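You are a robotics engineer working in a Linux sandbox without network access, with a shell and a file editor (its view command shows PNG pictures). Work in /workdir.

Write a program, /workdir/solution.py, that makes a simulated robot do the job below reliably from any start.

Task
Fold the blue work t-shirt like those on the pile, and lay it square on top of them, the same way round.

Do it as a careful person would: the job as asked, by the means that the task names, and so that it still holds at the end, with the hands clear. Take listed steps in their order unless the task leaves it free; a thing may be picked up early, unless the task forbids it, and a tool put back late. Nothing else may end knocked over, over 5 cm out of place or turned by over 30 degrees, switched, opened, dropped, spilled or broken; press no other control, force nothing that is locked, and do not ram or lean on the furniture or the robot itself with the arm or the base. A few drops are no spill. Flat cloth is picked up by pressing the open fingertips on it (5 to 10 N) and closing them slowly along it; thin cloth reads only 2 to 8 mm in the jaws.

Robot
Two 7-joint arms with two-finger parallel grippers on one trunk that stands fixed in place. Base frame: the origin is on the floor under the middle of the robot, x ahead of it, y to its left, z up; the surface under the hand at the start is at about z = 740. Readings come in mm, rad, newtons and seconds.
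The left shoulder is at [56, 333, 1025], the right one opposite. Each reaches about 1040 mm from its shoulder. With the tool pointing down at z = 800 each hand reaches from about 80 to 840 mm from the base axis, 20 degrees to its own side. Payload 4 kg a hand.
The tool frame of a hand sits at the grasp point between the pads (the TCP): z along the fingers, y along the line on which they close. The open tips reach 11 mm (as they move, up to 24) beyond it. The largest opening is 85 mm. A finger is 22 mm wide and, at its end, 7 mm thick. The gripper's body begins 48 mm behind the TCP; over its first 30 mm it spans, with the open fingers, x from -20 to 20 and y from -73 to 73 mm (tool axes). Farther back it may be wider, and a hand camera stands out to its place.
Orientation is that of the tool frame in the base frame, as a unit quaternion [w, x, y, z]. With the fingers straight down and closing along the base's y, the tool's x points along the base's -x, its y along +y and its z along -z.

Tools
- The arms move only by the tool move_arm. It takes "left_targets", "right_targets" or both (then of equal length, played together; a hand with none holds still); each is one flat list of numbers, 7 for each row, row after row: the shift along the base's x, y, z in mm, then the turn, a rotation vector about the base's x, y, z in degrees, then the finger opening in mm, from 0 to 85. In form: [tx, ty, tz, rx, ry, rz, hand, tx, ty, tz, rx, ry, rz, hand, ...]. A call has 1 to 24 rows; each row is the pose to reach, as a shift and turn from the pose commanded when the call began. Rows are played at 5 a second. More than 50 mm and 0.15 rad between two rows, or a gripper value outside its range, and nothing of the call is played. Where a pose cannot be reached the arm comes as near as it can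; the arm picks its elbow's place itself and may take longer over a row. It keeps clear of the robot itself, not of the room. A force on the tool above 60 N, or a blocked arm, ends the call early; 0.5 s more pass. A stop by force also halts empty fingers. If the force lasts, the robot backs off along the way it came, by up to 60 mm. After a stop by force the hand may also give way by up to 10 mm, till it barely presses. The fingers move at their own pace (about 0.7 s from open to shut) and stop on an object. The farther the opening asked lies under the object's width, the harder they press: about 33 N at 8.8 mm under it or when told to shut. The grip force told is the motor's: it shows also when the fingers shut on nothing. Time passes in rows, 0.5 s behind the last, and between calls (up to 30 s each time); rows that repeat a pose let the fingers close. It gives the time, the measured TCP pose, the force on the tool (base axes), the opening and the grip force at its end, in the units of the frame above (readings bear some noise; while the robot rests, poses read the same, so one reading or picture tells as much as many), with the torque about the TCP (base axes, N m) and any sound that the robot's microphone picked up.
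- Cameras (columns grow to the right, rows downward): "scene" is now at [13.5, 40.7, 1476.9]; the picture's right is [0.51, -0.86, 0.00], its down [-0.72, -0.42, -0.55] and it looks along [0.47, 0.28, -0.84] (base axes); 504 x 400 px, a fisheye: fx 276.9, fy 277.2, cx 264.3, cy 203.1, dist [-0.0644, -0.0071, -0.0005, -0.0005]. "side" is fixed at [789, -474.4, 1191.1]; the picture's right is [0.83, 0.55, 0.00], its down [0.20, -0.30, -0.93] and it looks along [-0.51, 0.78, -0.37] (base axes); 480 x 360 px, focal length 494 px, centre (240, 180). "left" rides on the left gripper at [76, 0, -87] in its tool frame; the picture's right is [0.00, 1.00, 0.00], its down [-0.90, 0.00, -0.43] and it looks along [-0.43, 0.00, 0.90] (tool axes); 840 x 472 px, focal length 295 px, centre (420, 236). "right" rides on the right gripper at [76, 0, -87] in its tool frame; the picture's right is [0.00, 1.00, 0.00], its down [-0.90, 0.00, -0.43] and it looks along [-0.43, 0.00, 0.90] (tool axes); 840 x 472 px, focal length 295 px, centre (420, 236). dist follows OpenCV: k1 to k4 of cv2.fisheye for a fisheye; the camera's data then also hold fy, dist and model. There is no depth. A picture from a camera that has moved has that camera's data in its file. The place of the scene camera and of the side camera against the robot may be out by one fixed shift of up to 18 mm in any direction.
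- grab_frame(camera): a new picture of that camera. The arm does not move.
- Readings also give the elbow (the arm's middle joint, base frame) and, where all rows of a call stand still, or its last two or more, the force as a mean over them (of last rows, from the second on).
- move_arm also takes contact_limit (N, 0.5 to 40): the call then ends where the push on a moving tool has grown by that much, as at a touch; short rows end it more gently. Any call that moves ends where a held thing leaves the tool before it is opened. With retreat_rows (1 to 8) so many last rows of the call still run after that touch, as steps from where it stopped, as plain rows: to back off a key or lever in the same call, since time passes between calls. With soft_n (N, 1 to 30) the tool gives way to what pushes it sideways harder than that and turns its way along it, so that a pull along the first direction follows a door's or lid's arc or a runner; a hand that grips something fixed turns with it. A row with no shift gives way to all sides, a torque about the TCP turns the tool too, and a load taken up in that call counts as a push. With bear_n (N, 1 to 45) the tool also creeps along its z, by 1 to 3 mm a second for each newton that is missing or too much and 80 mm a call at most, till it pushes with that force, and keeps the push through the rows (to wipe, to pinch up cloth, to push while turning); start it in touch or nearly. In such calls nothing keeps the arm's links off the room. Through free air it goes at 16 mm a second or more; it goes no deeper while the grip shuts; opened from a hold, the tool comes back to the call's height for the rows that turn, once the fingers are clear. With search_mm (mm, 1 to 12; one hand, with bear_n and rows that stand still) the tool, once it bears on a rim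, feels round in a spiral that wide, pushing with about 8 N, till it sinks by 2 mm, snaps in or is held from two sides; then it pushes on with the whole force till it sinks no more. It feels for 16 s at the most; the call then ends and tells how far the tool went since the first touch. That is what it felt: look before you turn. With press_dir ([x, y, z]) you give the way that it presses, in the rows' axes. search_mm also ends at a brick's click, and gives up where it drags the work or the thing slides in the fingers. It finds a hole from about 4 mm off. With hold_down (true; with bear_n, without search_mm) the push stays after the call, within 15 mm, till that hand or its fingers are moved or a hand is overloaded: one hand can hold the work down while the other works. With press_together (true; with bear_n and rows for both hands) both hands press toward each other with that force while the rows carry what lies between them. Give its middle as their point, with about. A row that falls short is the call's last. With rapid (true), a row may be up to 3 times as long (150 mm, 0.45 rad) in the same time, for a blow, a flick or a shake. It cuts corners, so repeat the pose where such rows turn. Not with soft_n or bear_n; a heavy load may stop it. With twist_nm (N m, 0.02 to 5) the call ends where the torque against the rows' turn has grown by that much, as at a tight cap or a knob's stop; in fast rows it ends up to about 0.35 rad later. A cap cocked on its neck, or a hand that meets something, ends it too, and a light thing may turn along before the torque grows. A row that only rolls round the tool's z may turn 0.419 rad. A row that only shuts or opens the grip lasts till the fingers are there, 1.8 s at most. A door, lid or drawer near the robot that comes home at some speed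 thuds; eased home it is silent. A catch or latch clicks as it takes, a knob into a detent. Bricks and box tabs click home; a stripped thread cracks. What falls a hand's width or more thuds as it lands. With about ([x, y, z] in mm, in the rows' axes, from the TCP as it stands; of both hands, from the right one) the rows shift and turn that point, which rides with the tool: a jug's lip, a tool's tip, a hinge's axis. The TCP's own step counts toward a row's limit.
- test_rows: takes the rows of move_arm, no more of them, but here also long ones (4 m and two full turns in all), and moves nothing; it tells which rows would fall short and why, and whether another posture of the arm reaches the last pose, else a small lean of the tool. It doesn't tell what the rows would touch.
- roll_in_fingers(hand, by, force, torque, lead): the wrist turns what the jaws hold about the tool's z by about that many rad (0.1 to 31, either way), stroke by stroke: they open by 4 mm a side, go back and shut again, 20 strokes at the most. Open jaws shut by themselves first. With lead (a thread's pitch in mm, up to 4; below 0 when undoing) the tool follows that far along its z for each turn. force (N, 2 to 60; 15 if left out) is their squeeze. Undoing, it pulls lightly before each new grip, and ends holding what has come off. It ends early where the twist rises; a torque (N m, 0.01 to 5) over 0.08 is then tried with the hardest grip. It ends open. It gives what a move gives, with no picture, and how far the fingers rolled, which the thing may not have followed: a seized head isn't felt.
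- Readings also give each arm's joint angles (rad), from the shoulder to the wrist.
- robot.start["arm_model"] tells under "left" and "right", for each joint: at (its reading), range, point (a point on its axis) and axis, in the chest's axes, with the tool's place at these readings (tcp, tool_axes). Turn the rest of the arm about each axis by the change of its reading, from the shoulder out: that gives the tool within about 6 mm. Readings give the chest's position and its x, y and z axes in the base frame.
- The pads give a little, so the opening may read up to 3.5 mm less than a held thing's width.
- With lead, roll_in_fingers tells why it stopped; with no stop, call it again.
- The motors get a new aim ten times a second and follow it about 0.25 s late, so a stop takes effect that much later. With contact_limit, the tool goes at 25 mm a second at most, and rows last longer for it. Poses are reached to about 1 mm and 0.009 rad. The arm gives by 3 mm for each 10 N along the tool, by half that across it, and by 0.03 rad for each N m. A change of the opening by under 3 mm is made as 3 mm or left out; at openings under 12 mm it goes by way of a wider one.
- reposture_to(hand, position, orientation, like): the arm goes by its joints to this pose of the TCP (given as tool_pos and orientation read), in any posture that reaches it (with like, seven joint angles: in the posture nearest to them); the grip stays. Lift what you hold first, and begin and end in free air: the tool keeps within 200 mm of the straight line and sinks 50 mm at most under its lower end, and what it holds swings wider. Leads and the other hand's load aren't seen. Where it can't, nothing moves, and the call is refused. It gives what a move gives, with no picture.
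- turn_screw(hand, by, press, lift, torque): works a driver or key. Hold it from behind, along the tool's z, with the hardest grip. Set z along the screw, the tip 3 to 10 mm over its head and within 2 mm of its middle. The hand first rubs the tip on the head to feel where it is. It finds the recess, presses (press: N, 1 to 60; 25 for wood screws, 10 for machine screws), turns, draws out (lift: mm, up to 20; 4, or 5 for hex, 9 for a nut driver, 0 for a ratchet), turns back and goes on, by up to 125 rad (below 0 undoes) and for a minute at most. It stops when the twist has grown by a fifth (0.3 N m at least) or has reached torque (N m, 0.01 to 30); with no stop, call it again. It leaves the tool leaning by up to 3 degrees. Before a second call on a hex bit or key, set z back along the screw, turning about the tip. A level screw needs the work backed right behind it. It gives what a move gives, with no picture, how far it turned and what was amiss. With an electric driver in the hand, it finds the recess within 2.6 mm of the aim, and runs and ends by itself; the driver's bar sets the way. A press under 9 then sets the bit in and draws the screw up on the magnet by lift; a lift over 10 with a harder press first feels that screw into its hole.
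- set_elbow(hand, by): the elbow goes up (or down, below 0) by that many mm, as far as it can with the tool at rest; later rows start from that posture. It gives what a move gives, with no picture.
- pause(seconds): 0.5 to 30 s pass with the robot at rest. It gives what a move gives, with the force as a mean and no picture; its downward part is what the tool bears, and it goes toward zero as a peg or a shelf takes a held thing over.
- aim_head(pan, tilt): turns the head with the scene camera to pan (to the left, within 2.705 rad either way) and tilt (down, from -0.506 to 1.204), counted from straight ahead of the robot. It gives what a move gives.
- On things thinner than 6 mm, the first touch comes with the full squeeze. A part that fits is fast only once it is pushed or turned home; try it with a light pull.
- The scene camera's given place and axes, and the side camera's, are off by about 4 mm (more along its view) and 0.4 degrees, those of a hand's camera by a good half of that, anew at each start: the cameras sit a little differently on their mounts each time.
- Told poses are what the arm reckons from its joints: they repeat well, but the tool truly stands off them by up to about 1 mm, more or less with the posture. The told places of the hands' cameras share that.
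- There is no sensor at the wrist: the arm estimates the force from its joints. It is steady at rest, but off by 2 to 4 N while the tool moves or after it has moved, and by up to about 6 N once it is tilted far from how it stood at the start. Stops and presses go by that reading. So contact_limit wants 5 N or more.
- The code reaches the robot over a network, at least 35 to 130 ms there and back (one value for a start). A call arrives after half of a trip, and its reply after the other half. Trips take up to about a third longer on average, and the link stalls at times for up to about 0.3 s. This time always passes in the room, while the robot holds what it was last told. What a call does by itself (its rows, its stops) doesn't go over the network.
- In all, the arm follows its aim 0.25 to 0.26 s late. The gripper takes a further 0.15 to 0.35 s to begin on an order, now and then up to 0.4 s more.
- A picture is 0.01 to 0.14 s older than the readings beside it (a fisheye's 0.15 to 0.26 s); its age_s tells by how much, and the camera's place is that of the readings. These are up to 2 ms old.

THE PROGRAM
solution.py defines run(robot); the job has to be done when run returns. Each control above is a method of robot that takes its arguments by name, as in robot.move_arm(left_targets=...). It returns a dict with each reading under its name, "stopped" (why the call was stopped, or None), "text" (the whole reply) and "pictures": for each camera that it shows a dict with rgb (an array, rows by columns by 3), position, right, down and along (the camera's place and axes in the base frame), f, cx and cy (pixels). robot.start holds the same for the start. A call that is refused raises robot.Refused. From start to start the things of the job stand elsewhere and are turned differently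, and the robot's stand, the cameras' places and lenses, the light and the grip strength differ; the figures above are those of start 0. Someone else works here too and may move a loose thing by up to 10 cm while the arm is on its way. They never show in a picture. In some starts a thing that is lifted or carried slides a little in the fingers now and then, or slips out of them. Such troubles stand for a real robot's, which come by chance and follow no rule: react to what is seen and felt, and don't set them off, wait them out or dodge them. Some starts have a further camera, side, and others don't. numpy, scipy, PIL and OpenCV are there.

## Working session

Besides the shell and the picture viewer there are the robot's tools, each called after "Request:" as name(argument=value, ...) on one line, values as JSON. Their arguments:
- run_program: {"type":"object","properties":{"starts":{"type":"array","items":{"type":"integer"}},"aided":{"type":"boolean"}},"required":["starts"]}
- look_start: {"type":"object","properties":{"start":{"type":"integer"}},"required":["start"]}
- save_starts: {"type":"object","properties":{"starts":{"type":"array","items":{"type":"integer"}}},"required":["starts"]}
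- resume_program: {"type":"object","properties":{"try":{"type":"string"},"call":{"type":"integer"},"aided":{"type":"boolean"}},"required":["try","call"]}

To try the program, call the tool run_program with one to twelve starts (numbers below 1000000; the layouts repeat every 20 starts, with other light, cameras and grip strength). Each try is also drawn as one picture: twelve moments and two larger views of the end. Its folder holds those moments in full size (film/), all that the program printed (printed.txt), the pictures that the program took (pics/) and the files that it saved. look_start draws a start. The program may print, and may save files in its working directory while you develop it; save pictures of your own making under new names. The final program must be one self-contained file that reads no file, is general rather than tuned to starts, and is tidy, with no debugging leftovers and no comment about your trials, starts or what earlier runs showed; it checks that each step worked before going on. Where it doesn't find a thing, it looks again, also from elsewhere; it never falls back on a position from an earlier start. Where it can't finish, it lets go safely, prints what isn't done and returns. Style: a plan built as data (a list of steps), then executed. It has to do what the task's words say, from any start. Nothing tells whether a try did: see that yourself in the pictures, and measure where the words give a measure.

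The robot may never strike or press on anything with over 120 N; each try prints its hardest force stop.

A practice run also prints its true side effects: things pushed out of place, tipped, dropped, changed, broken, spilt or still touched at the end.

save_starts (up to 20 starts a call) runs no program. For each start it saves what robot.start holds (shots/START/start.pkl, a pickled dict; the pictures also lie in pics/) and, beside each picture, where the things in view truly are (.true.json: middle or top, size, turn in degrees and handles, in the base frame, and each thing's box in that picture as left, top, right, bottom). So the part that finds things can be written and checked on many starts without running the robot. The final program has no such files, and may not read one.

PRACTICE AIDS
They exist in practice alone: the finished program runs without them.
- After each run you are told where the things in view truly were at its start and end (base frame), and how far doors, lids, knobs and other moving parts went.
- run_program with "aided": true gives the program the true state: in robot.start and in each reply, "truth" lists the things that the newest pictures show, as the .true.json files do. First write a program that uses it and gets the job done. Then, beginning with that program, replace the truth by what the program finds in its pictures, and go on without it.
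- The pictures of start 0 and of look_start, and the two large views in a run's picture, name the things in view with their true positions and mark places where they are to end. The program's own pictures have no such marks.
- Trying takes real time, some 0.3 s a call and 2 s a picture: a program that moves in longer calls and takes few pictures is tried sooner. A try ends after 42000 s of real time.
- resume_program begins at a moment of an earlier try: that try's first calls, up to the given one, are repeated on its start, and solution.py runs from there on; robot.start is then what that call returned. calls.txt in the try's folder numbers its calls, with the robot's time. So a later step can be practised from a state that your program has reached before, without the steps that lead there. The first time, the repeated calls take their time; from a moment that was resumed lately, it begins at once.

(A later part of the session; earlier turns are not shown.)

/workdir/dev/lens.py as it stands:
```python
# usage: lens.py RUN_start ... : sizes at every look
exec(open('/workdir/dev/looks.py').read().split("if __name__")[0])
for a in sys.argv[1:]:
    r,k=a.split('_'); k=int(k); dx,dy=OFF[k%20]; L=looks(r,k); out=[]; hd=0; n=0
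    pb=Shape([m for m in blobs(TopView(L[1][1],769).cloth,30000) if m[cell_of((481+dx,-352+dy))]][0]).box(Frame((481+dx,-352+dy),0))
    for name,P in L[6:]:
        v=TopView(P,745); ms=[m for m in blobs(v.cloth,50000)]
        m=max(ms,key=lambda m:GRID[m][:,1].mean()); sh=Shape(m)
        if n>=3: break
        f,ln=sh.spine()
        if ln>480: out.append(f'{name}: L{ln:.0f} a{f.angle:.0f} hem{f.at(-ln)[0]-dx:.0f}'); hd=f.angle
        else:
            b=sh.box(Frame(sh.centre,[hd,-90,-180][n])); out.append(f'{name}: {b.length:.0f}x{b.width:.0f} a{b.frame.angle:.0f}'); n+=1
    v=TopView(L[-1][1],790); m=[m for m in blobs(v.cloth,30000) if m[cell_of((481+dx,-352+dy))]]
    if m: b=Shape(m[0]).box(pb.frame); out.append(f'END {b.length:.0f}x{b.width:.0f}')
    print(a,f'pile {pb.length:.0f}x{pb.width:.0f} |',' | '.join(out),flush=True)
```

Request:
run_program(starts=[146,138,121,120,124,155])

```text
start 146: the program ran to its end; ended at 408 s after 183 calls; force stops 0; side effects: none; picture: runs/033_start146/film.png
truly, at the start (base frame, mm): blue work t-shirt middle [579.0, -406.0, 777.0], its own corners (two of the hem, then the upper outer ends) [[477.0, -437.0, 742.0], [576.0, -372.0, 742.0], [498.0, -284.0, 741.0], [525.0, -458.0, 741.0]], the middle of its top edge [695.0, -314.0, 742.0], 14% lying open; red towel middle [432.0, 147.0, 767.0], its own corners [[403.0, 168.0, 745.0], [359.0, 45.0, 745.0], [509.0, 103.0, 768.0], [527.0, 265.0, 741.0]], 25% lying open; steel tray middle [397.0, 137.0, 752.0], turned -90.0 degrees; brush pot middle [586.0, 45.0, 765.0], turned -90.0 degrees; pot strainer middle [570.0, 141.0, 760.0], turned -90.0 degrees; pot brush middle [684.0, 55.0, 802.0], turned -90.0 degrees; pot funnel middle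 [570.0, 223.0, 762.0], turned -90.0 degrees; folded blue t-shirt middle [431.0, -802.0, 769.0], turned -89.0 degrees; brush block middle [684.0, 55.0, 753.0], turned -90.0 degrees; folded blue t-shirt middle [448.0, -797.0, 749.0], turned -91.0 degrees; dust lid middle [658.0, 137.0, 750.0], turned -90.0 degrees
truly, at the end (base frame, mm): blue work t-shirt middle [409.0, -796.0, 792.0], its own corners (two of the hem, then the upper outer ends) [[525.0, -730.0, 791.0], [554.0, -860.0, 783.0], [511.0, -869.0, 797.0], [477.0, -727.0, 799.0]], the middle of its top edge [599.0, -800.0, 781.0], 28% lying open
step: find the pile, the shirt and the free table
step: open the shirt by its sleeves
step: lay it out face down
step: fold in the sleeves
step: bring the hem on to the table
step: fold in the lower sides
step: draw the side seams straight
step: tuck in what sticks out
step: fold it in half
step: turn it round on the table
step: bring the pile within reach
step: lay the shirt on the pile
step: check how it lies
step: put the pile back in its place
done

start 138: the program ran to its end; ended at 362 s after 170 calls; force stops 0; side effects: none; picture: runs/033_start138/film.png
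truly, at the start (base frame, mm): blue work t-shirt middle [492.0, -370.0, 777.0], its own corners (two of the hem, then the upper outer ends) [[399.0, -423.0, 742.0], [481.0, -337.0, 742.0], [385.0, -269.0, 741.0], [451.0, -432.0, 741.0]], the middle of its top edge [584.0, -253.0, 742.0], 14% lying open; brush pot middle [536.0, 95.0, 765.0], turned -90.0 degrees; pot brush middle [634.0, 105.0, 802.0], turned -90.0 degrees; folded blue t-shirt middle [381.0, -752.0, 769.0], turned -89.0 degrees; folded blue t-shirt middle [398.0, -747.0, 749.0], turned -91.0 degrees; brush block middle [634.0, 105.0, 753.0], turned -90.0 degrees; red towel middle [383.0, 197.0, 767.0], its own corners [[353.0, 218.0, 745.0], [309.0, 95.0, 745.0], [459.0, 153.0, 768.0], [477.0, 314.0, 741.0]], 25% lying open; pot strainer middle [520.0, 191.0, 760.0], turned -90.0 degrees; steel tray middle [347.0, 187.0, 752.0], turned -90.0 degrees; dust lid middle [608.0, 187.0, 750.0], turned -90.0 degrees; brush pot leaflet middle [791.0, 122.0, 873.0], turned -90.0 degrees
truly, at the end (base frame, mm): blue work t-shirt middle [360.0, -739.0, 793.0], its own corners (two of the hem, then the upper outer ends) [[477.0, -699.0, 789.0], [500.0, -821.0, 785.0], [427.0, -853.0, 793.0], [432.0, -690.0, 795.0]], the middle of its top edge [545.0, -722.0, 781.0], 28% lying open
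step: find the pile, the shirt and the free table
step: open the shirt by its sleeves
step: lay it out face down
step: fold in the sleeves
step: bring the hem on to the table
step: fold in the lower sides
step: draw the side seams straight
step: tuck in what sticks out
step: fold it in half
step: turn it round on the table
step: bring the pile within reach
step: lay the shirt on the pile
step: check how it lies
step: put the pile back in its place
done

start 121: the program ran to its end; ended at 381 s after 180 calls; force stops 0; side effects: none; picture: runs/033_start121/film.png
truly, at the start (base frame, mm): blue work t-shirt middle [607.0, -283.0, 777.0], its own corners (two of the hem, then the upper outer ends) [[515.0, -336.0, 742.0], [596.0, -250.0, 742.0], [500.0, -183.0, 741.0], [567.0, -345.0, 741.0]], the middle of its top edge [699.0, -166.0, 742.0], 14% lying open; brush pot middle [636.0, 95.0, 765.0], turned -90.0 degrees; pot brush middle [734.0, 105.0, 802.0], turned -90.0 degrees; folded blue t-shirt middle [481.0, -752.0, 769.0], turned -89.0 degrees; red towel middle [483.0, 197.0, 767.0], its own corners [[453.0, 218.0, 745.0], [409.0, 95.0, 745.0], [559.0, 153.0, 768.0], [577.0, 314.0, 741.0]], 25% lying open; brush block middle [734.0, 105.0, 753.0], turned -90.0 degrees; folded blue t-shirt middle [498.0, -747.0, 749.0], turned -91.0 degrees; pot strainer middle [620.0, 191.0, 760.0], turned -90.0 degrees; steel tray middle [447.0, 187.0, 752.0], turned -90.0 degrees; dust lid middle [708.0, 187.0, 750.0], turned -90.0 degrees
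truly, at the end (base frame, mm): blue work t-shirt middle [449.0, -738.0, 793.0], its own corners (two of the hem, then the upper outer ends) [[545.0, -713.0, 785.0], [587.0, -816.0, 784.0], [535.0, -819.0, 793.0], [530.0, -679.0, 797.0]], the middle of its top edge [639.0, -731.0, 781.0], 29% lying open
step: find the pile, the shirt and the free table
step: open the shirt by its sleeves
step: lay it out face down
step: fold in the sleeves
step: bring the hem on to the table
step: fold in the lower sides
step: draw the side seams straight
step: tuck in what sticks out
step: fold it in half
step: turn it round on the table
step: bring the pile within reach
step: lay the shirt on the pile
step: check how it lies
step: put the pile back in its place
done

start 120: the program ran to its end; ended at 317 s after 146 calls; force stops 0; side effects: none; picture: runs/033_start120/film.png
truly, at the start (base frame, mm): blue work t-shirt middle [571.0, 43.0, 777.0], its own corners (two of the hem, then the upper outer ends) [[466.0, 22.0, 742.0], [571.0, 77.0, 742.0], [502.0, 172.0, 741.0], [513.0, -3.0, 741.0]], the middle of its top edge [696.0, 123.0, 742.0], 14% lying open; folded blue t-shirt middle [481.0, -352.0, 769.0], turned -89.0 degrees; folded blue t-shirt middle [498.0, -347.0, 749.0], turned -91.0 degrees; brush pot middle [636.0, 495.0, 765.0], turned -90.0 degrees; red towel middle [483.0, 597.0, 767.0], its own corners [[453.0, 618.0, 745.0], [409.0, 495.0, 745.0], [559.0, 553.0, 768.0], [577.0, 714.0, 741.0]], 25% lying open; steel tray middle [447.0, 587.0, 752.0], turned -90.0 degrees; pot brush middle [734.0, 505.0, 802.0], turned -90.0 degrees; pot strainer middle [620.0, 591.0, 760.0], turned -90.0 degrees
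truly, at the end (base frame, mm): blue work t-shirt middle [465.0, -349.0, 793.0], its own corners (two of the hem, then the upper outer ends) [[578.0, -321.0, 796.0], [606.0, -427.0, 789.0], [548.0, -438.0, 796.0], [555.0, -344.0, 787.0]], the middle of its top edge [645.0, -326.0, 781.0], 29% lying open; red towel middle [483.0, 597.0, 767.0], its own corners [[453.0, 618.0, 745.0], [409.0, 495.0, 745.0], [559.0, 553.0, 768.0], [577.0, 714.0, 741.0]], 25% lying open; steel tray middle [447.0, 587.0, 752.0], turned -90.0 degrees; pot funnel middle [620.0, 673.0, 762.0], turned -90.0 degrees; pot strainer middle [620.0, 591.0, 760.0], turned -90.0 degrees
step: find the pile, the shirt and the free table
step: open the shirt by its sleeves
step: lay it out face down
step: fold in the sleeves
step: bring the hem on to the table
step: fold in the lower sides
step: draw the side seams straight
step: tuck in what sticks out
step: fold it in half
step: turn it round on the table
step: bring the pile within reach
step: lay the shirt on the pile
step: check how it lies
step: put the pile back in its place
done

start 124: the program ran to its end; ended at 318 s after 145 calls; force stops 0; side effects: none; picture: runs/033_start124/film.png
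truly, at the start (base frame, mm): blue work t-shirt middle [431.0, -20.0, 777.0], its own corners (two of the hem, then the upper outer ends) [[344.0, -82.0, 742.0], [418.0, 11.0, 742.0], [317.0, 70.0, 741.0], [397.0, -86.0, 741.0]], the middle of its top edge [513.0, 103.0, 742.0], 14% lying open; folded blue t-shirt middle [381.0, -452.0, 769.0], turned -89.0 degrees; folded blue t-shirt middle [398.0, -447.0, 749.0], turned -91.0 degrees; brush pot middle [536.0, 395.0, 765.0], turned -90.0 degrees; red towel middle [382.0, 497.0, 767.0], its own corners [[353.0, 518.0, 745.0], [309.0, 395.0, 745.0], [459.0, 453.0, 768.0], [477.0, 615.0, 741.0]], 25% lying open; brush block middle [634.0, 405.0, 753.0], turned -90.0 degrees
truly, at the end (base frame, mm): blue work t-shirt middle [348.0, -451.0, 795.0], its own corners (two of the hem, then the upper outer ends) [[507.0, -342.0, 781.0], [452.0, -558.0, 790.0], [449.0, -505.0, 796.0], [421.0, -381.0, 803.0]], the middle of its top edge [534.0, -422.0, 781.0], 30% lying open; red towel middle [382.0, 497.0, 767.0], its own corners [[353.0, 518.0, 745.0], [309.0, 395.0, 745.0], [459.0, 453.0, 768.0], [477.0, 615.0, 741.0]], 25% lying open; pot funnel middle [520.0, 573.0, 762.0], turned -90.0 degrees; steel tray middle [347.0, 487.0, 752.0], turned -90.0 degrees; pot strainer middle [520.0, 491.0, 760.0], turned -90.0 degrees; pot brush middle [634.0, 405.0, 802.0], turned -90.0 degrees; dust lid middle [608.0, 487.0, 750.0], turned -90.0 degrees; brush pot middle [536.0, 395.0, 765.0], turned -90.0 degrees
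step: find the pile, the shirt and the free table
step: open the shirt by its sleeves
step: lay it out face down
step: fold in the sleeves
step: bring the hem on to the table
step: fold in the lower sides
step: draw the side seams straight
step: tuck in what sticks out
step: fold it in half
step: turn it round on the table
step: bring the pile within reach
step: lay the shirt on the pile
step: check how it lies
step: put the pile back in its place
done

start 155: the program ran to its end; ended at 414 s after 186 calls; force stops 0; side effects: none; picture: runs/033_start155/film.png
truly, at the start (base frame, mm): blue work t-shirt middle [612.0, -512.0, 777.0], its own corners (two of the hem, then the upper outer ends) [[508.0, -539.0, 742.0], [610.0, -478.0, 742.0], [536.0, -387.0, 741.0], [556.0, -561.0, 741.0]], the middle of its top edge [732.0, -425.0, 742.0], 14% lying open; red towel middle [533.0, 47.0, 767.0], its own corners [[503.0, 68.0, 745.0], [459.0, -55.0, 745.0], [609.0, 3.0, 768.0], [627.0, 165.0, 741.0]], 25% lying open; steel tray middle [497.0, 37.0, 752.0], turned -90.0 degrees; pot strainer middle [670.0, 41.0, 760.0], turned -90.0 degrees; brush pot middle [686.0, -55.0, 765.0], turned -90.0 degrees; pot funnel middle [670.0, 123.0, 762.0], turned -90.0 degrees
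truly, at the end (base frame, mm): blue work t-shirt middle [507.0, -888.0, 794.0], its own corners (two of the hem, then the upper outer ends) [[669.0, -801.0, 785.0], [634.0, -991.0, 783.0], [574.0, -966.0, 791.0], [579.0, -812.0, 800.0]], the middle of its top edge [680.0, -885.0, 781.0], 28% lying open
step: find the pile, the shirt and the free table
step: open the shirt by its sleeves
step: lay it out face down
step: fold in the sleeves
step: bring the hem on to the table
step: fold in the lower sides
step: draw the side seams straight
step: tuck in what sticks out
step: fold it in half
step: turn it round on the table
step: bring the pile within reach
step: lay the shirt on the pile
step: check how it lies
step: put the pile back in its place
done
```

```bash
cd /workdir && python3 dev/ends.py 033 480 146 138 121 120 124 155; cp v/m.png v/m1.png; (python3 dev/lens.py 033_146 033_138 033_121 033_120 033_124 033_155 > /tmp/l1 &  python3 dev/slant.py 033_146 033_138 033_121 033_120 033_124 033_155 > /tmp/l2; wait); cat /tmp/l1 /tmp/l2
```

```text
146 pile box 360x280 at [2. 2.] turn -1.0 | extent u -181 182 v -139 144 | own 362x282 fill 0.94
146 end box 376x280 at [-1. 12.] turn 1.1 | extent u -188 184 v -138 157 | own 374x295 fill 0.90
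138 pile box 360x276 at [2. 0.] turn -0.4 | extent u -179 180 v -139 141 | own 359x279 fill 0.94
138 end box 368x276 at [ 2. 15.] turn 2.3 | extent u -184 186 v -127 157 | own 368x280 fill 0.92
121 pile box 362x274 at [-3.  3.] turn -0.4 | extent u -185 176 v -135 143 | own 361x278 fill 0.94
121 end box 376x275 at [-15.  15.] turn 0.4 | extent u -204 172 v -124 153 | own 376x280 fill 0.93
120 pile box 361x276 at [1. 4.] turn 0.0 | extent u -251 180 v -136 145 | own 431x281 fill 0.79
120 end box 368x282 at [3. 7.] turn 1.3 | extent u -245 188 v -139 153 | own 430x293 fill 0.79
124 pile box 359x276 at [-2.  2.] turn 1.0 | extent u -185 176 v -137 142 | own 363x283 fill 0.92
124 end box 357x289 at [-2.  0.] turn -1.9 | extent u -181 176 v -147 150 | own 359x296 fill 0.92
155 pile box 359x284 at [-3.  2.] turn -1.1 | extent u -183 174 v -142 147 | own 358x286 fill 0.94
155 end box 360x283 at [-11.  10.] turn -3.6 | extent u -194 166 v -142 155 | own 362x298 fill 0.88
033_146 pile 362x279 | 093: L641 a-1 hem296 | 104: L670 a-3 hem327 | 124: L681 a-4 hem314 | 144: 348x251 a-4 | 158: 355x251 a-90 | 170: 356x257 a-178 | END 376x280
033_138 pile 360x276 | 090: L658 a-4 hem335 | 110: L669 a-6 hem322 | 130: 348x266 a-3 | 144: 350x270 a-88 | 156: 354x262 a-178 | END 368x275
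033_121 pile 362x274 | 092: L618 a-5 hem286 | 103: L656 a-6 hem326 | 124: L658 a-7 hem323 | 142: 346x254 a-6 | 155: 352x262 a-88 | 167: 361x254 a-175 | END 375x275
033_120 pile 359x277 | 091: L652 a-3 hem332 | 111: L660 a-4 hem321 | 129: 349x267 a-1 | 141: 350x272 a-88 | 153: 352x266 a-177 | END 368x282
033_124 pile 361x276 | 090: L630 a-9 hem339 | 110: L636 a-12 hem335 | 126: 352x265 a-8 | 139: 361x271 a-89 | 151: 372x266 a-178 | END 358x289
033_155 pile 360x285 | 095: L530 a-1 hem287 | 106: L682 a-2 hem289 | 126: L682 a-1 hem290 | 144: 342x252 a-1 | 158: 346x258 a-89 | 170: 353x249 a-178 | END 359x286
033_146 spine -4.5 chord -2.7 top -3.6 hem -0.5 | sides -2.6 fold -3.4 | sides -89.6 fold -1.7 | sides -176.7 fold -4.3 | END sides 1.9 fold +0.1
033_138 spine -5.7 chord -3.6 top -1.8 hem -5.0 | sides -1.6 fold -3.7 | sides -87.2 fold -2.6 | sides -176.8 fold -3.4 | END sides 1.8 fold +2.6
033_121 spine -6.7 chord -4.5 top 0.1 hem -3.5 | sides -5.1 fold -2.6 | sides -87.5 fold -1.1 | sides -173.8 fold -3.7 | END sides -0.2 fold +2.6
033_120 spine -4.4 chord -3.4 top -2.0 hem 1.7 | sides -0.5 fold -0.9 | sides -87.7 fold -1.1 | sides -175.4 fold -3.4 | END sides 0.1 fold +3.6
033_124 spine -11.6 chord -10.1 top -6.7 hem -11.6 | sides -9.2 fold +3.7 | sides -90.0 fold +4.6 | sides -179.3 fold +2.6 | END sides -2.1 fold -1.0
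033_155 spine -1.0 chord -1.1 top 1.6 hem -5.3 | sides -1.1 fold -0.3 | sides -88.3 fold -0.6 | sides -177.8 fold -0.9 | END sides -4.0 fold -3.7
```

View /workdir/v/m1.png

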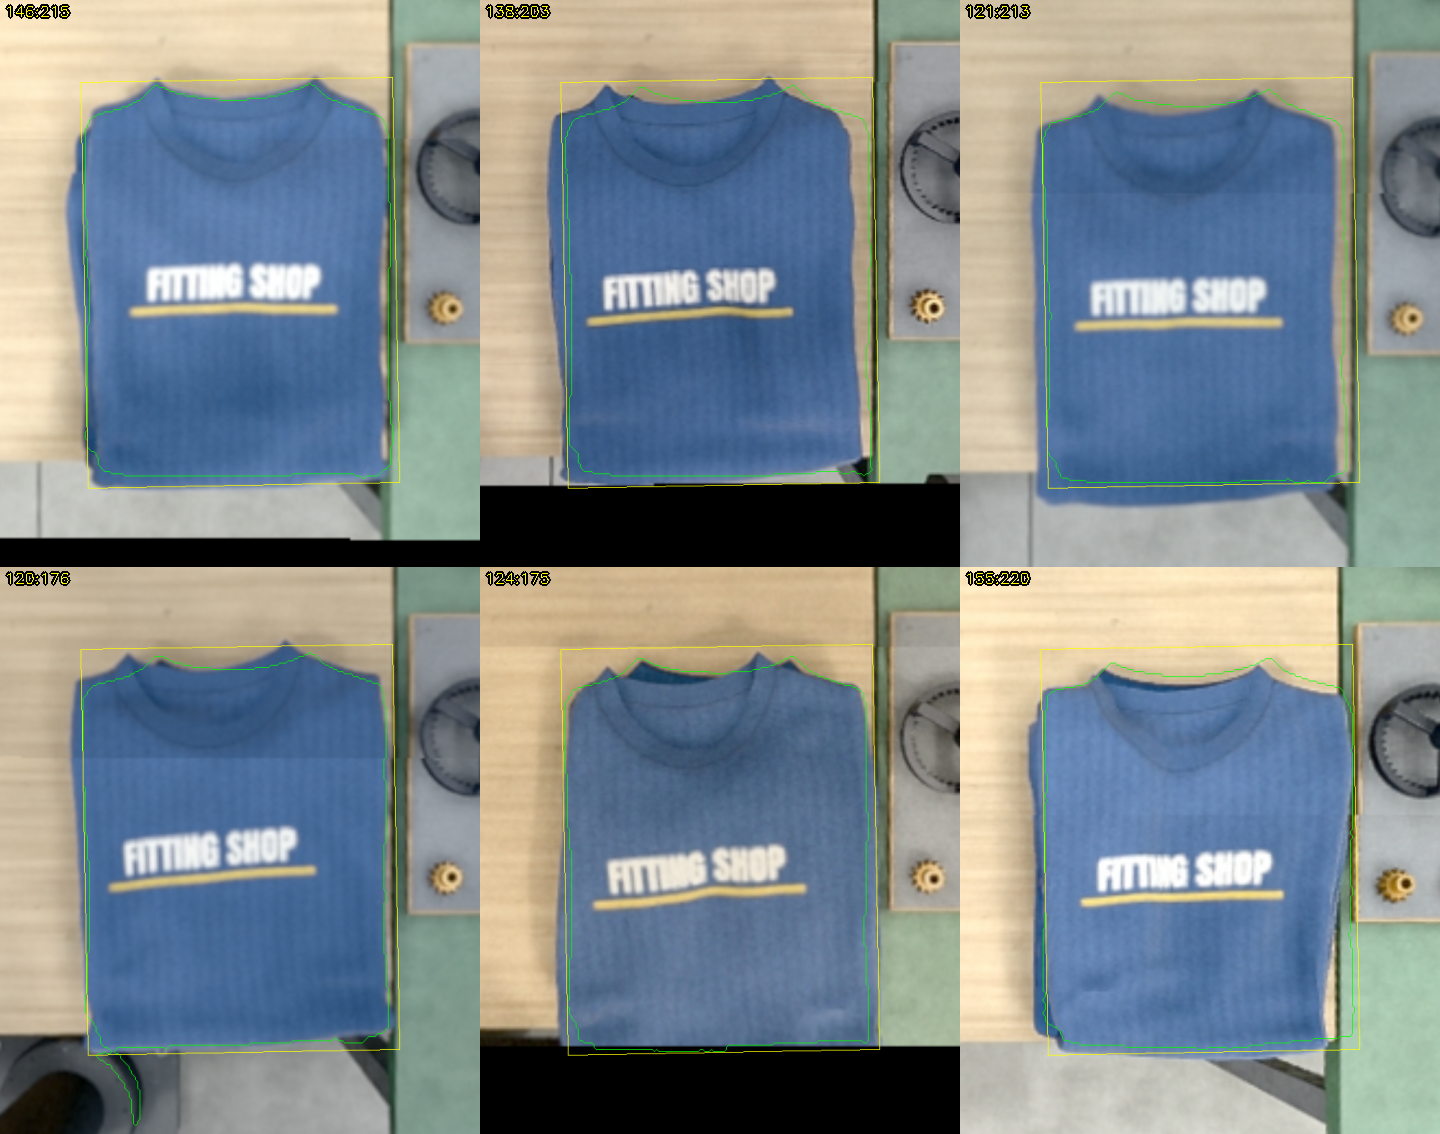

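```bash
cd /workdir && ls && wc -l src/*.py solution.py && cat dev/looks.py && ls runs | tail -20
```

```text
dev
old
pics
runs
shots
solution.py
src
start0
v
   308 src/a_base.py
   127 src/b_vision.py
   579 src/c_steps.py
    46 src/dev_tail.py
    13 src/t_survey.py
     1 src/variants.py
  1014 solution.py
  2088 total
# usage: looks.py RUN cols width start[:from[:to]]...   mosaics of each look, in the T frame
exec(open('/workdir/dev/vt.py').read())
def looks(run,k):
    fs=[f for f in sorted(glob.glob(f'/workdir/runs/{run}_start{k}/pics/*_right.json')) if '/000_' not in f]
    fs=[f for f in fs if json.load(open(f))['position'][2]>1290]
    return [(fs[i].split('/')[-1][:3],[geo.load(f[:-5]+'.png') for f in fs[i:i+2]]) for i in range(0,len(fs)-1,2)]
if __name__=='__main__':
    run,n,w=sys.argv[1],int(sys.argv[2]),int(sys.argv[3]); ims=[];lab=[]
    for a in sys.argv[4:]:
        a=[int(x) for x in a.split(':')]; k=a[0]; dx,dy=OFF[k%20]
        for name,P in looks(run,k)[(a[1] if len(a)>1 else 4):(a[2] if len(a)>2 else None)]:
            pile=P[0]['position'][1]-dy<-100 and OFF[k%20][1]>-560 and abs(P[0]['position'][1]-70)>5
            y=P[0]['position'][1]-dy if pile else 85
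            v=TopView(P,795 if pile else 745); c=Canvas(v.rgb,220+dx,1010+dx,y-400+dy,y+400+dy,1.0,0.7)
            ims.append(geo.grid(c.im[:,:,::-1],220,1010,y-400,y+400,1.0)); lab.append(f'{k}:{name}')
        while len(ims)%n and os.environ.get('PAD'): ims.append(ims[-1]*0); lab.append('')
    mont(ims,'/workdir/v/m.png',n,w,lab)
030_start3
030_start7
031_start122
031_start123
031_start126
031_start127
031_start130
031_start135
032_start0
032_start1
032_start15
032_start18
032_start19
032_start6
033_start120
033_start121
033_start124
033_start138
033_start146
033_start155
```

```bash
cd /workdir && cat src/a_base.py
```

```text
"""Fold the crumpled t-shirt like those on the pile and lay it on top of them.

The shirt is opened by its sleeves, laid out face down by its hem, folded in at
the sides and in half, turned on the table, and carried by its fold to the pile,
where it comes down face up.

Places are those of the fingertips in the base frame, in mm. Angles are in degrees.
"""
from collections import Counter, namedtuple
from contextlib import suppress

import cv2
import numpy as np
from scipy import ndimage, stats
from scipy.spatial.transform import Rotation, Slerp

HANDS = ("left", "right")
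SIDE = {"left": 1, "right": -1}

# The robot.
SHOULDER = {"left": np.array([60.0, 330, 1025]), "right": np.array([60.0, -330, 1025])}
UPPER_ARM, FOREARM, HAND = 421.0, 314.0, 332.0
TIP = 22.0                  # from the TCP to the ends of nearly shut fingers
NEAREST_X = 230.0           # a low hand comes no closer to the trunk than this
EASY_POSTURE = [0, 0.4, 0, 1.4, 0, 1.3, 0]
RIGHT_ELBOW_OUT = [-1.0, 0.5, -1.0, 1.3, 0.3, 1.6, 0]
TOOL_DOWN = Rotation.from_quat([1, 0, 0, 0])
NOMINAL_TABLE = 740.0
DOWN = [0, 0, -1]


class Trouble(Exception):
    """A step did not work. If back_to names an earlier step, the work goes on from there."""

    def __init__(self, why, back_to=None):
        super().__init__(why)
        self.back_to = back_to


# ------------------------------------------------------------------ geometry

def unit(vector):
    return np.asarray(vector, float) / np.linalg.norm(vector)


def heading(vector):
    return np.degrees(np.arctan2(vector[1], vector[0]))


def toward(angle):
    return np.array([np.cos(np.radians(angle)), np.sin(np.radians(angle))])


def wrapped(angle):
    return (angle + 180) % 360 - 180


def lifted(place, z):
    return np.array([place[0], place[1], z], float)


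class Frame:
    """A place and a heading on the table: u runs along the heading, v to its left."""

    def __init__(self, origin, angle):
        self.origin, self.angle = np.array(origin[:2], float), angle
        self.u, self.v = toward(angle), toward(angle + 90)

    def at(self, u, v=0.0):
        return self.origin + np.multiply.outer(u, self.u) + np.multiply.outer(v, self.v)

    def local(self, points):
        return (np.asarray(points)[..., :2] - self.origin) @ np.c_[self.u, self.v]

    def moved(self, u, v=0.0, turn=0.0):
        return Frame(self.at(u, v), self.angle + turn)

    def part_way(self, other, share):
        return Frame(self.origin + share * (other.origin - self.origin), self.angle + share * (other.angle - self.angle))


def shortening(opening):
    """How far the ends of the fingers fall short of TIP at an opening."""
    return 55 - np.sqrt(57 ** 2 - (opening / 2 - 5) ** 2)


def bearing(hand, place):
    return heading(np.asarray(place)[:2] - SHOULDER[hand][:2])


def distance(hand, place):
    return np.linalg.norm(np.asarray(place)[:2] - SHOULDER[hand][:2])


def needed_lean(hand, tip):
    """The least lean of the tool, away from the shoulder, that lets the arm reach the tip."""
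    lean = np.radians(np.arange(-40, 112, 0.25))
    out = distance(hand, tip) - HAND * np.sin(lean)
    up = tip[2] - SHOULDER[hand][2] + HAND * np.cos(lean)
    span = np.hypot(out, up)
    opening = np.arccos(np.clip((span ** 2 + FOREARM ** 2 - UPPER_ARM ** 2) / (2 * span * FOREARM), -1, 1))
    wrist_bend = np.arctan2(up, out) - opening - lean + np.pi / 2
    cost = (0.05 * np.abs(np.degrees(lean)) + np.maximum(span - 700, 0) + np.maximum(300 - span, 0)
            + 300 * np.maximum(np.abs(wrist_bend) - 1.8, 0))
    return np.degrees(lean[np.argmin(cost)])


def leaning(direction, lean):
    """The turn that swings a hanging tool's tip toward a heading."""
    return Rotation.from_rotvec(np.radians(lean) * lifted(toward(direction - 90), 0))


def natural_pose(hand, tip, yaw):
    """Fingers down, the camera toward yaw, leaning only as far as the reach asks.

    Where a hand comes close in front of the other arm's shoulder, its wrist stays farther out.
    """
    ahead = np.clip((-SIDE[hand] * tip[1] - 50) / 150, 0, 1) * np.clip(330 - tip[0], 0, 130)
    under_wrist = tip + np.array([ahead, 0, 0])
    return (leaning(180, np.degrees(ahead / HAND)) * leaning(bearing(hand, under_wrist), needed_lean(hand, under_wrist))
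            * pitched(yaw, 0))


def pitched(yaw, pitch, tilt=0.0):
    """Pitch swings the tip toward yaw; tilt swings it to the left of that, along the line of closing."""
    angles = np.stack(np.broadcast_arrays(yaw, -pitch, tilt), -1)
    return Rotation.from_euler("ZYX", angles, degrees=True) * TOOL_DOWN


def clearance(pose):
    """How high the fingertips have to be for the gripper's body to stay off the table."""
    return np.abs(pose.as_matrix()[2]) @ [20, 73, -70] + 4


def level_pose(hand, tip, yaw, freedom, tilt=0.0, pitch=0.0):
    """A pose near yaw and pitch that reaches the tip with both fingertips level but for the tilt, and its yaw."""
    yaws, pitches = (grid.ravel() for grid in np.meshgrid(yaw + np.arange(-freedom, freedom + 1, 3.0),
                                                          np.arange(-60, 61, 1.0)))
    poses = pitched(yaws, pitches, tilt)
    span = np.linalg.norm(tip - poses.apply([0, 0, HAND]) - SHOULDER[hand], axis=-1)
    cost = (np.abs(pitches - pitch) + np.maximum(np.abs(pitches) - 25, 0) + 0.4 * np.abs(yaws - yaw)
            + 10 * np.maximum(span - 712, 0) + 10 * np.maximum(280 - span, 0))
    best = np.argmin(cost)
    return poses[best], yaws[best]


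# -------------------------------------------------------------------- motion

# A waypoint; what is left out stays. Without a pose the tool takes its natural one.
Way = namedtuple("Way", "tip yaw opening pose", defaults=(None,) * 4)


class Arms:
    """Moves the fingertips through waypoints and keeps track of what they hold."""

    def __init__(self, robot):
        self.robot, self.reading = robot, robot.start
        self.at = {}
        self.holding = set()
        for hand in HANDS:
            tip, pose = self.measured(hand)
            self.at[hand] = Way(tip, heading(pose.apply([1, 0, 0])), min(85.0, self.width(hand)), pose)

    def _call(self, control, **arguments):
        try:
            return getattr(self.robot, control)(**arguments)
        except self.robot.Refused as refusal:
            raise Trouble("the robot refused %s (%s)" % (control, refusal)) from refusal

    def measured(self, hand):
        w, x, y, z = self.reading[hand + "_orientation"]
        pose = Rotation.from_quat([x, y, z, w])
        return np.array(self.reading[hand + "_tool_pos"], float) + pose.apply([0, 0, TIP]), pose

    def width(self, hand):
        return self.reading[hand + "_grip_width"]

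    def squeeze(self, hand):
        return self.reading[hand + "_finger_force"]

    def tip(self, hand):
        return self.at[hand].tip

    def shifted(self, hand, shift):
        return Way(self.tip(hand) + shift, pose=self.at[hand].pose)

    def raised(self, hand, by):
        return Way(self.tip(hand) + [0, 0, by])

    def _take_measured(self, hand):
        tip, pose = self.measured(hand)
        self.at[hand] = self.at[hand]._replace(tip=tip, pose=pose)

    @staticmethod
    def _leg(hand, start, way, shares):
        """Points on the way from one waypoint to the next: tips, yaws, openings and poses."""
        end = [old if new is None else new for old, new in zip(start[:3], way[:3])]
        tips, yaws, openings = (old + np.multiply.outer(shares, np.subtract(new, old)) for old, new in zip(start, end))
        natural = Rotation.concatenate([natural_pose(hand, tip, yaw) for tip, yaw in zip(tips, yaws)])
        first = (start.pose * natural[0].inv()).as_rotvec()
        last = np.zeros(3) if way.pose is None else (way.pose * natural[-1].inv()).as_rotvec()
        return Way(tips, yaws, openings, Rotation.from_rotvec(first + np.outer(shares, last - first)) * natural)

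    def _rows(self, ways, step):
        """Cuts the hands' ways into rows of equal number, none longer than step."""
        rows = {hand: [self.at[hand]] for hand in ways}
        shares = np.linspace(0, 1, 25)
        for i in range(max(map(len, ways.values()))):
            legs = {hand: self._leg(hand, rows[hand][-1], way[min(i, len(way) - 1)], shares) for hand, way in ways.items()}
            effort = np.full(len(shares) - 1, 1e-6)
            for tips, _, _, poses in legs.values():
                effort = np.max([effort, (poses[1:] * poses[:-1].inv()).magnitude() / 0.13,
                                 np.linalg.norm(np.diff(tips - poses.apply([0, 0, TIP]), axis=0), axis=1) / step], axis=0)
            done = np.r_[0, np.cumsum(effort)]
            count = max(1, int(np.ceil(done[-1] - 1e-3)))
            cuts = np.interp(np.arange(1, count + 1) / count * done[-1], done, shares)
            for hand, leg in legs.items():
                for share, pose in zip(cuts, Slerp(shares, leg.pose)(cuts)):
                    rows[hand].append(Way(*(part[0] + share * (part[-1] - part[0]) for part in leg[:3]), pose))
        return {hand: way[1:] for hand, way in rows.items()}

    def _targets(self, hand, ways):
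        now = self.at[hand]
        origin = now.tip - now.pose.apply([0, 0, TIP])
        numbers = [np.r_[way.tip - way.pose.apply([0, 0, TIP]) - origin,
                         (way.pose * now.pose.inv()).as_rotvec(degrees=True),
                         np.clip(way.opening, 0, 85)] for way in ways]
        return np.round(numbers, 3).ravel().tolist()

    def _play(self, rows, **options):
        self.reading = self._call("move_arm", **options,
                                  **{hand + "_targets": self._targets(hand, ways) for hand, ways in rows.items()})
        stopped = self.reading["stopped"]
        gaps = np.max([[np.linalg.norm(self.measured(hand)[0] - way.tip) for way in ways]
                       for hand, ways in rows.items()], axis=0)
        for hand, ways in rows.items():
            self.at[hand] = ways[np.argmin(gaps) if stopped else -1]
            if stopped or "bear_n" in options or gaps[-1] > 12:
                self._take_measured(hand)
        lost = {hand for hand in self.holding if self.width(hand) < 0.4}
        if lost:
            self.holding -= lost
            raise Trouble("the cloth slipped from the %s hand" % " and the ".join(sorted(lost)))
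        if stopped and "left the tool" in stopped:      # only cloth that clung to the fingers has come off
            return self.move({hand: ways[np.argmin(gaps):] for hand, ways in rows.items()}, **options)
        if "contact_limit" not in options and (stopped or gaps[-1] > 40):
            raise Trouble("an arm did not get through (%s)" % (stopped or "%.0f mm short" % gaps[-1]))
        return bool(stopped)

    def move(self, ways, step=45.0, rest=0, **options):
        """Plays the hands' waypoints together. Tells whether a touch ended the move."""
        rows = self._rows({hand: way if isinstance(way, list) else [way] for hand, way in ways.items()}, step)
        rows = {hand: way + way[-1:] * rest for hand, way in rows.items()}
        return any(self._play({hand: way[i:i + 24] for hand, way in rows.items()}, **options)
                   for i in range(0, max(map(len, rows.values())), 24))

    def set_fingers(self, hands, opening, **options):
        if opening > 0:
            self.holding -= set(hands)
        self._play({hand: [self.at[hand]._replace(opening=opening)] for hand in hands}, **options)

    def press(self, hands, force):
        """Lets fingertips that are close over a surface sink till they bear on it."""
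        self._play({hand: [self.at[hand]] * 3 for hand in hands}, bear_n=force, press_dir=DOWN)

    def shut_slowly(self, hands, force):
        """Shuts the pressing fingers along the surface; the hand rises as they grow longer."""
        rows = {}
        for hand in hands:
            now = self.at[hand]
            rows[hand] = [now._replace(opening=opening, tip=now.tip + [0, 0, shortening(now.opening) - shortening(opening)])
                          for opening in now.opening * np.array([0.8, 0.6, 0.4, 0.2, 0, 0])]
        self._play(rows, bear_n=force, press_dir=DOWN)
        if any(self.width(hand) > 11 for hand in hands):
            self._play({hand: [self.at[hand]] * 2 for hand in hands}, bear_n=force, press_dir=DOWN)

    def touch_down(self, hand, lowest):
        """Lowers the hand till it touches. Tells whether it did."""
        return self.move({hand: self.shifted(hand, [0, 0, lowest - self.tip(hand)[2]])}, step=10, contact_limit=5)

    def unwind(self, hand, way, posture=EASY_POSTURE):
        """Brings an empty hand to a waypoint by its joints, as near to a posture as it can."""
        pose = natural_pose(hand, way.tip, way.yaw) if way.pose is None else way.pose
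        x, y, z, w = pose.as_quat().tolist()
        self.reading = self._call("reposture_to", hand=hand, position=(way.tip - pose.apply([0, 0, TIP])).tolist(),
                                  orientation=[w, x, y, z], like=posture)
        self.at[hand] = self.at[hand]._replace(yaw=way.yaw)
        self._take_measured(hand)

    def is_wound_up(self, hand):
        joints = self.reading[hand + "_joint angles"]
        return max(abs(joints[0]), abs(joints[2]), abs(joints[4])) > 2 or joints[1] < -0.6

    def picture(self, camera):
        return self._call("grab_frame", camera=camera)["pictures"][camera]


def parked(hand):
    return Way(lifted(SHOULDER[hand][:2] + 430 * toward(40 * SIDE[hand]), 1100), 0)


def looking(y, pitch):
    """The right hand high over the table, with its camera facing down."""
    pose = pitched(0, pitch)
    wrist = SHOULDER["right"] + [260, np.clip(y - SHOULDER["right"][1], -400, 400), 505]
    return Way(wrist + pose.apply([0, 0, HAND]), 0, 85, pose)
```

```bash
cd /workdir && cat src/b_vision.py
```

```text
# -------------------------------------------------------------------- vision

CELL = 2.0
GRID = np.stack(np.meshgrid(np.arange(100, 1100, CELL), np.arange(-1200, 1000, CELL), indexing="ij"), -1)
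LAST_FREE_ROW = 280         # below this row of a hand's picture come its fingers


def cell_of(points):
    cells = np.round((np.asarray(points)[..., :2] - GRID[0, 0]) / CELL).astype(int)
    return tuple(np.moveaxis(np.clip(cells, 0, np.array(GRID.shape[:2]) - 1), -1, 0))


def filled(polygon):
    mask = np.zeros(GRID.shape[:2], np.uint8)
    return cv2.fillPoly(mask, [np.int32(np.stack(cell_of(polygon)[::-1], -1))], 1) > 0


def grown(mask, by):
    return ndimage.distance_transform_edt(~mask) * CELL <= by


def blobs(mask, least_area):
    """The connected parts of a mask, the largest first."""
    labels, _ = ndimage.label(mask)
    areas = np.bincount(labels.ravel())[1:] * CELL ** 2
    return [labels == i + 1 for i in np.argsort(-areas) if areas[i] >= least_area]


class TopView:
    """Pictures laid flat on one level and joined into a map."""

    def __init__(self, pictures, level):
        self.eyes = np.array([picture["position"] for picture in pictures], float)
        self.level = level
        self.rgb = np.zeros(GRID.shape[:2] + (3,), np.float32)
        best = np.zeros(GRID.shape[:2])
        for picture in pictures:
            rays = np.dstack([GRID, np.full(best.shape, level)]) - picture["position"]
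            depth = np.maximum(rays @ picture["along"], 1)
            column = picture["cx"] + picture["f"] * (rays @ picture["right"]) / depth
            row = picture["cy"] + picture["f"] * (rays @ picture["down"]) / depth
            rgb = np.float32(picture["rgb"])
            margin = np.min([column, rgb.shape[1] - 1 - column, row, LAST_FREE_ROW - row], axis=0)
            better = margin > best
            self.rgb[better] = cv2.remap(rgb, np.float32(column), np.float32(row), cv2.INTER_LINEAR)[better]
            best = np.maximum(best, margin)
        self.seen = best > 0
        red, green, blue = np.moveaxis(self.rgb, -1, 0)
        self.warmth = (red - blue) / (red + blue + 20)
        dye = ndimage.binary_opening((self.warmth < -0.12) & (blue > green))
        self.cloth = ndimage.binary_fill_holes(dye)
        self.logo = self.cloth & ~dye & (green > 1.5 * np.median(green[dye] if dye.any() else 0))

    def hidden_by(self, corners, top):
        """What a block with these corners, standing on the map's level, covers in it."""
        tops = [eye[:2] + (corners - eye[:2]) * (eye[2] - self.level) / (eye[2] - top) for eye in self.eyes]
        return filled(cv2.convexHull(np.float32(np.vstack([corners, *tops])))[:, 0])

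    def surface_around(self, mask):
        """The stretch of bare top, of one colour, that a thing lies on, with the thing."""
        ring = grown(mask, 40) & ~grown(self.cloth, 10) & self.seen
        hue = self.rgb[..., 0] / (self.rgb[..., 1] + 10)
        alike = self.seen
        for colour, spread in ((self.warmth, 0.07), (hue, 0.12)):
            alike = alike & (np.abs(colour - np.median(colour[ring])) < spread)
        top = blobs(ndimage.binary_opening(alike | grown(mask, 20), iterations=3), 0)[0]
        return ~np.any(blobs(~top, 2500), axis=0)


Box = namedtuple("Box", "frame length width")


class Shape:
    """A piece of cloth as seen from above."""

    def __init__(self, mask):
        self.mask, self.points = mask, GRID[mask]
        self.centre, self.area = self.points.mean(axis=0), len(self.points) * CELL ** 2
        self.depth = ndimage.distance_transform_edt(mask) * CELL

    def farthest(self, angle, inset=0.0):
        """The point farthest along a heading of those that lie at least inset inside."""
        points = GRID[self.depth > inset]
        along = points @ toward(angle)
        return points[along > along.max() - CELL].mean(axis=0)

    def reach(self, origins, direction):
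        """How far the cloth goes on from each origin in a direction."""
        inside = self.mask[cell_of(np.asarray(origins)[..., None, :] + np.outer(np.arange(800), direction))]
        return np.argmin(inside, axis=-1).astype(float)

    def across(self, frame, u, band):
        """How far the cloth goes to the left and to the right of a frame's axis, over a band around u."""
        along = frame.at(u + np.arange(-band / 2, band / 2 + 1, 10))
        return np.array([np.median(self.reach(along, side * frame.v)) for side in (1, -1)])

    def corners(self, angle, inset=0.0):
        """The left and the right corner, as seen along a heading, of the end that lies the other way."""
        for _ in range(2):
            left, right = self.farthest(angle + 135), self.farthest(angle - 135)
            angle = heading(left - right) - 90
        return self.farthest(angle + 135, inset), self.farthest(angle - 135, inset)

    def spine(self):
        """The line of symmetry of a shirt that lies with its collar away: a frame at the collar, and the length."""
        frame, along = Frame(self.centre, 0), np.arange(-340, 341, 10.0)
        for _ in range(3):
            left, right = (self.reach(frame.at(along), side * frame.v) for side in (1, -1))
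            back, front = (np.median(self.reach(frame.at(0, [-60, 0, 60]), side * frame.u)) for side in (-1, 1))
            rows = (along > 50 - back) & (along < front - 70)
            slope, offset = stats.siegelslopes((left - right)[rows] / 2, along[rows])[:2]
            frame = frame.moved(0, offset, np.degrees(slope))
        top = self.reach(frame.at(0, np.arange(-100, 101, 5.0)), frame.u).max()
        return frame.moved(top), top + back

    def box(self, frame):
        """The rectangle of a folded shirt around a rough frame; it takes in the collar's tips."""
        along = np.arange(-100, 101, 10.0)
        for _ in range(3):
            left, right = (self.reach(frame.at(along), side * frame.v) for side in (1, -1))
            front, back = (self.reach(frame.at(0, along), side * frame.u) for side in (1, -1))
            slope = np.mean([np.median(edge[10:] - edge[:-10]) for edge in (left, -right, back)]) / 100
            front, back, left, right = front.max(), np.median(back), np.median(left), np.median(right)
            frame = Frame(frame.at((front - back) / 2, (left - right) / 2), frame.angle + np.degrees(slope))
        return Box(frame, front + back, left + right)
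```

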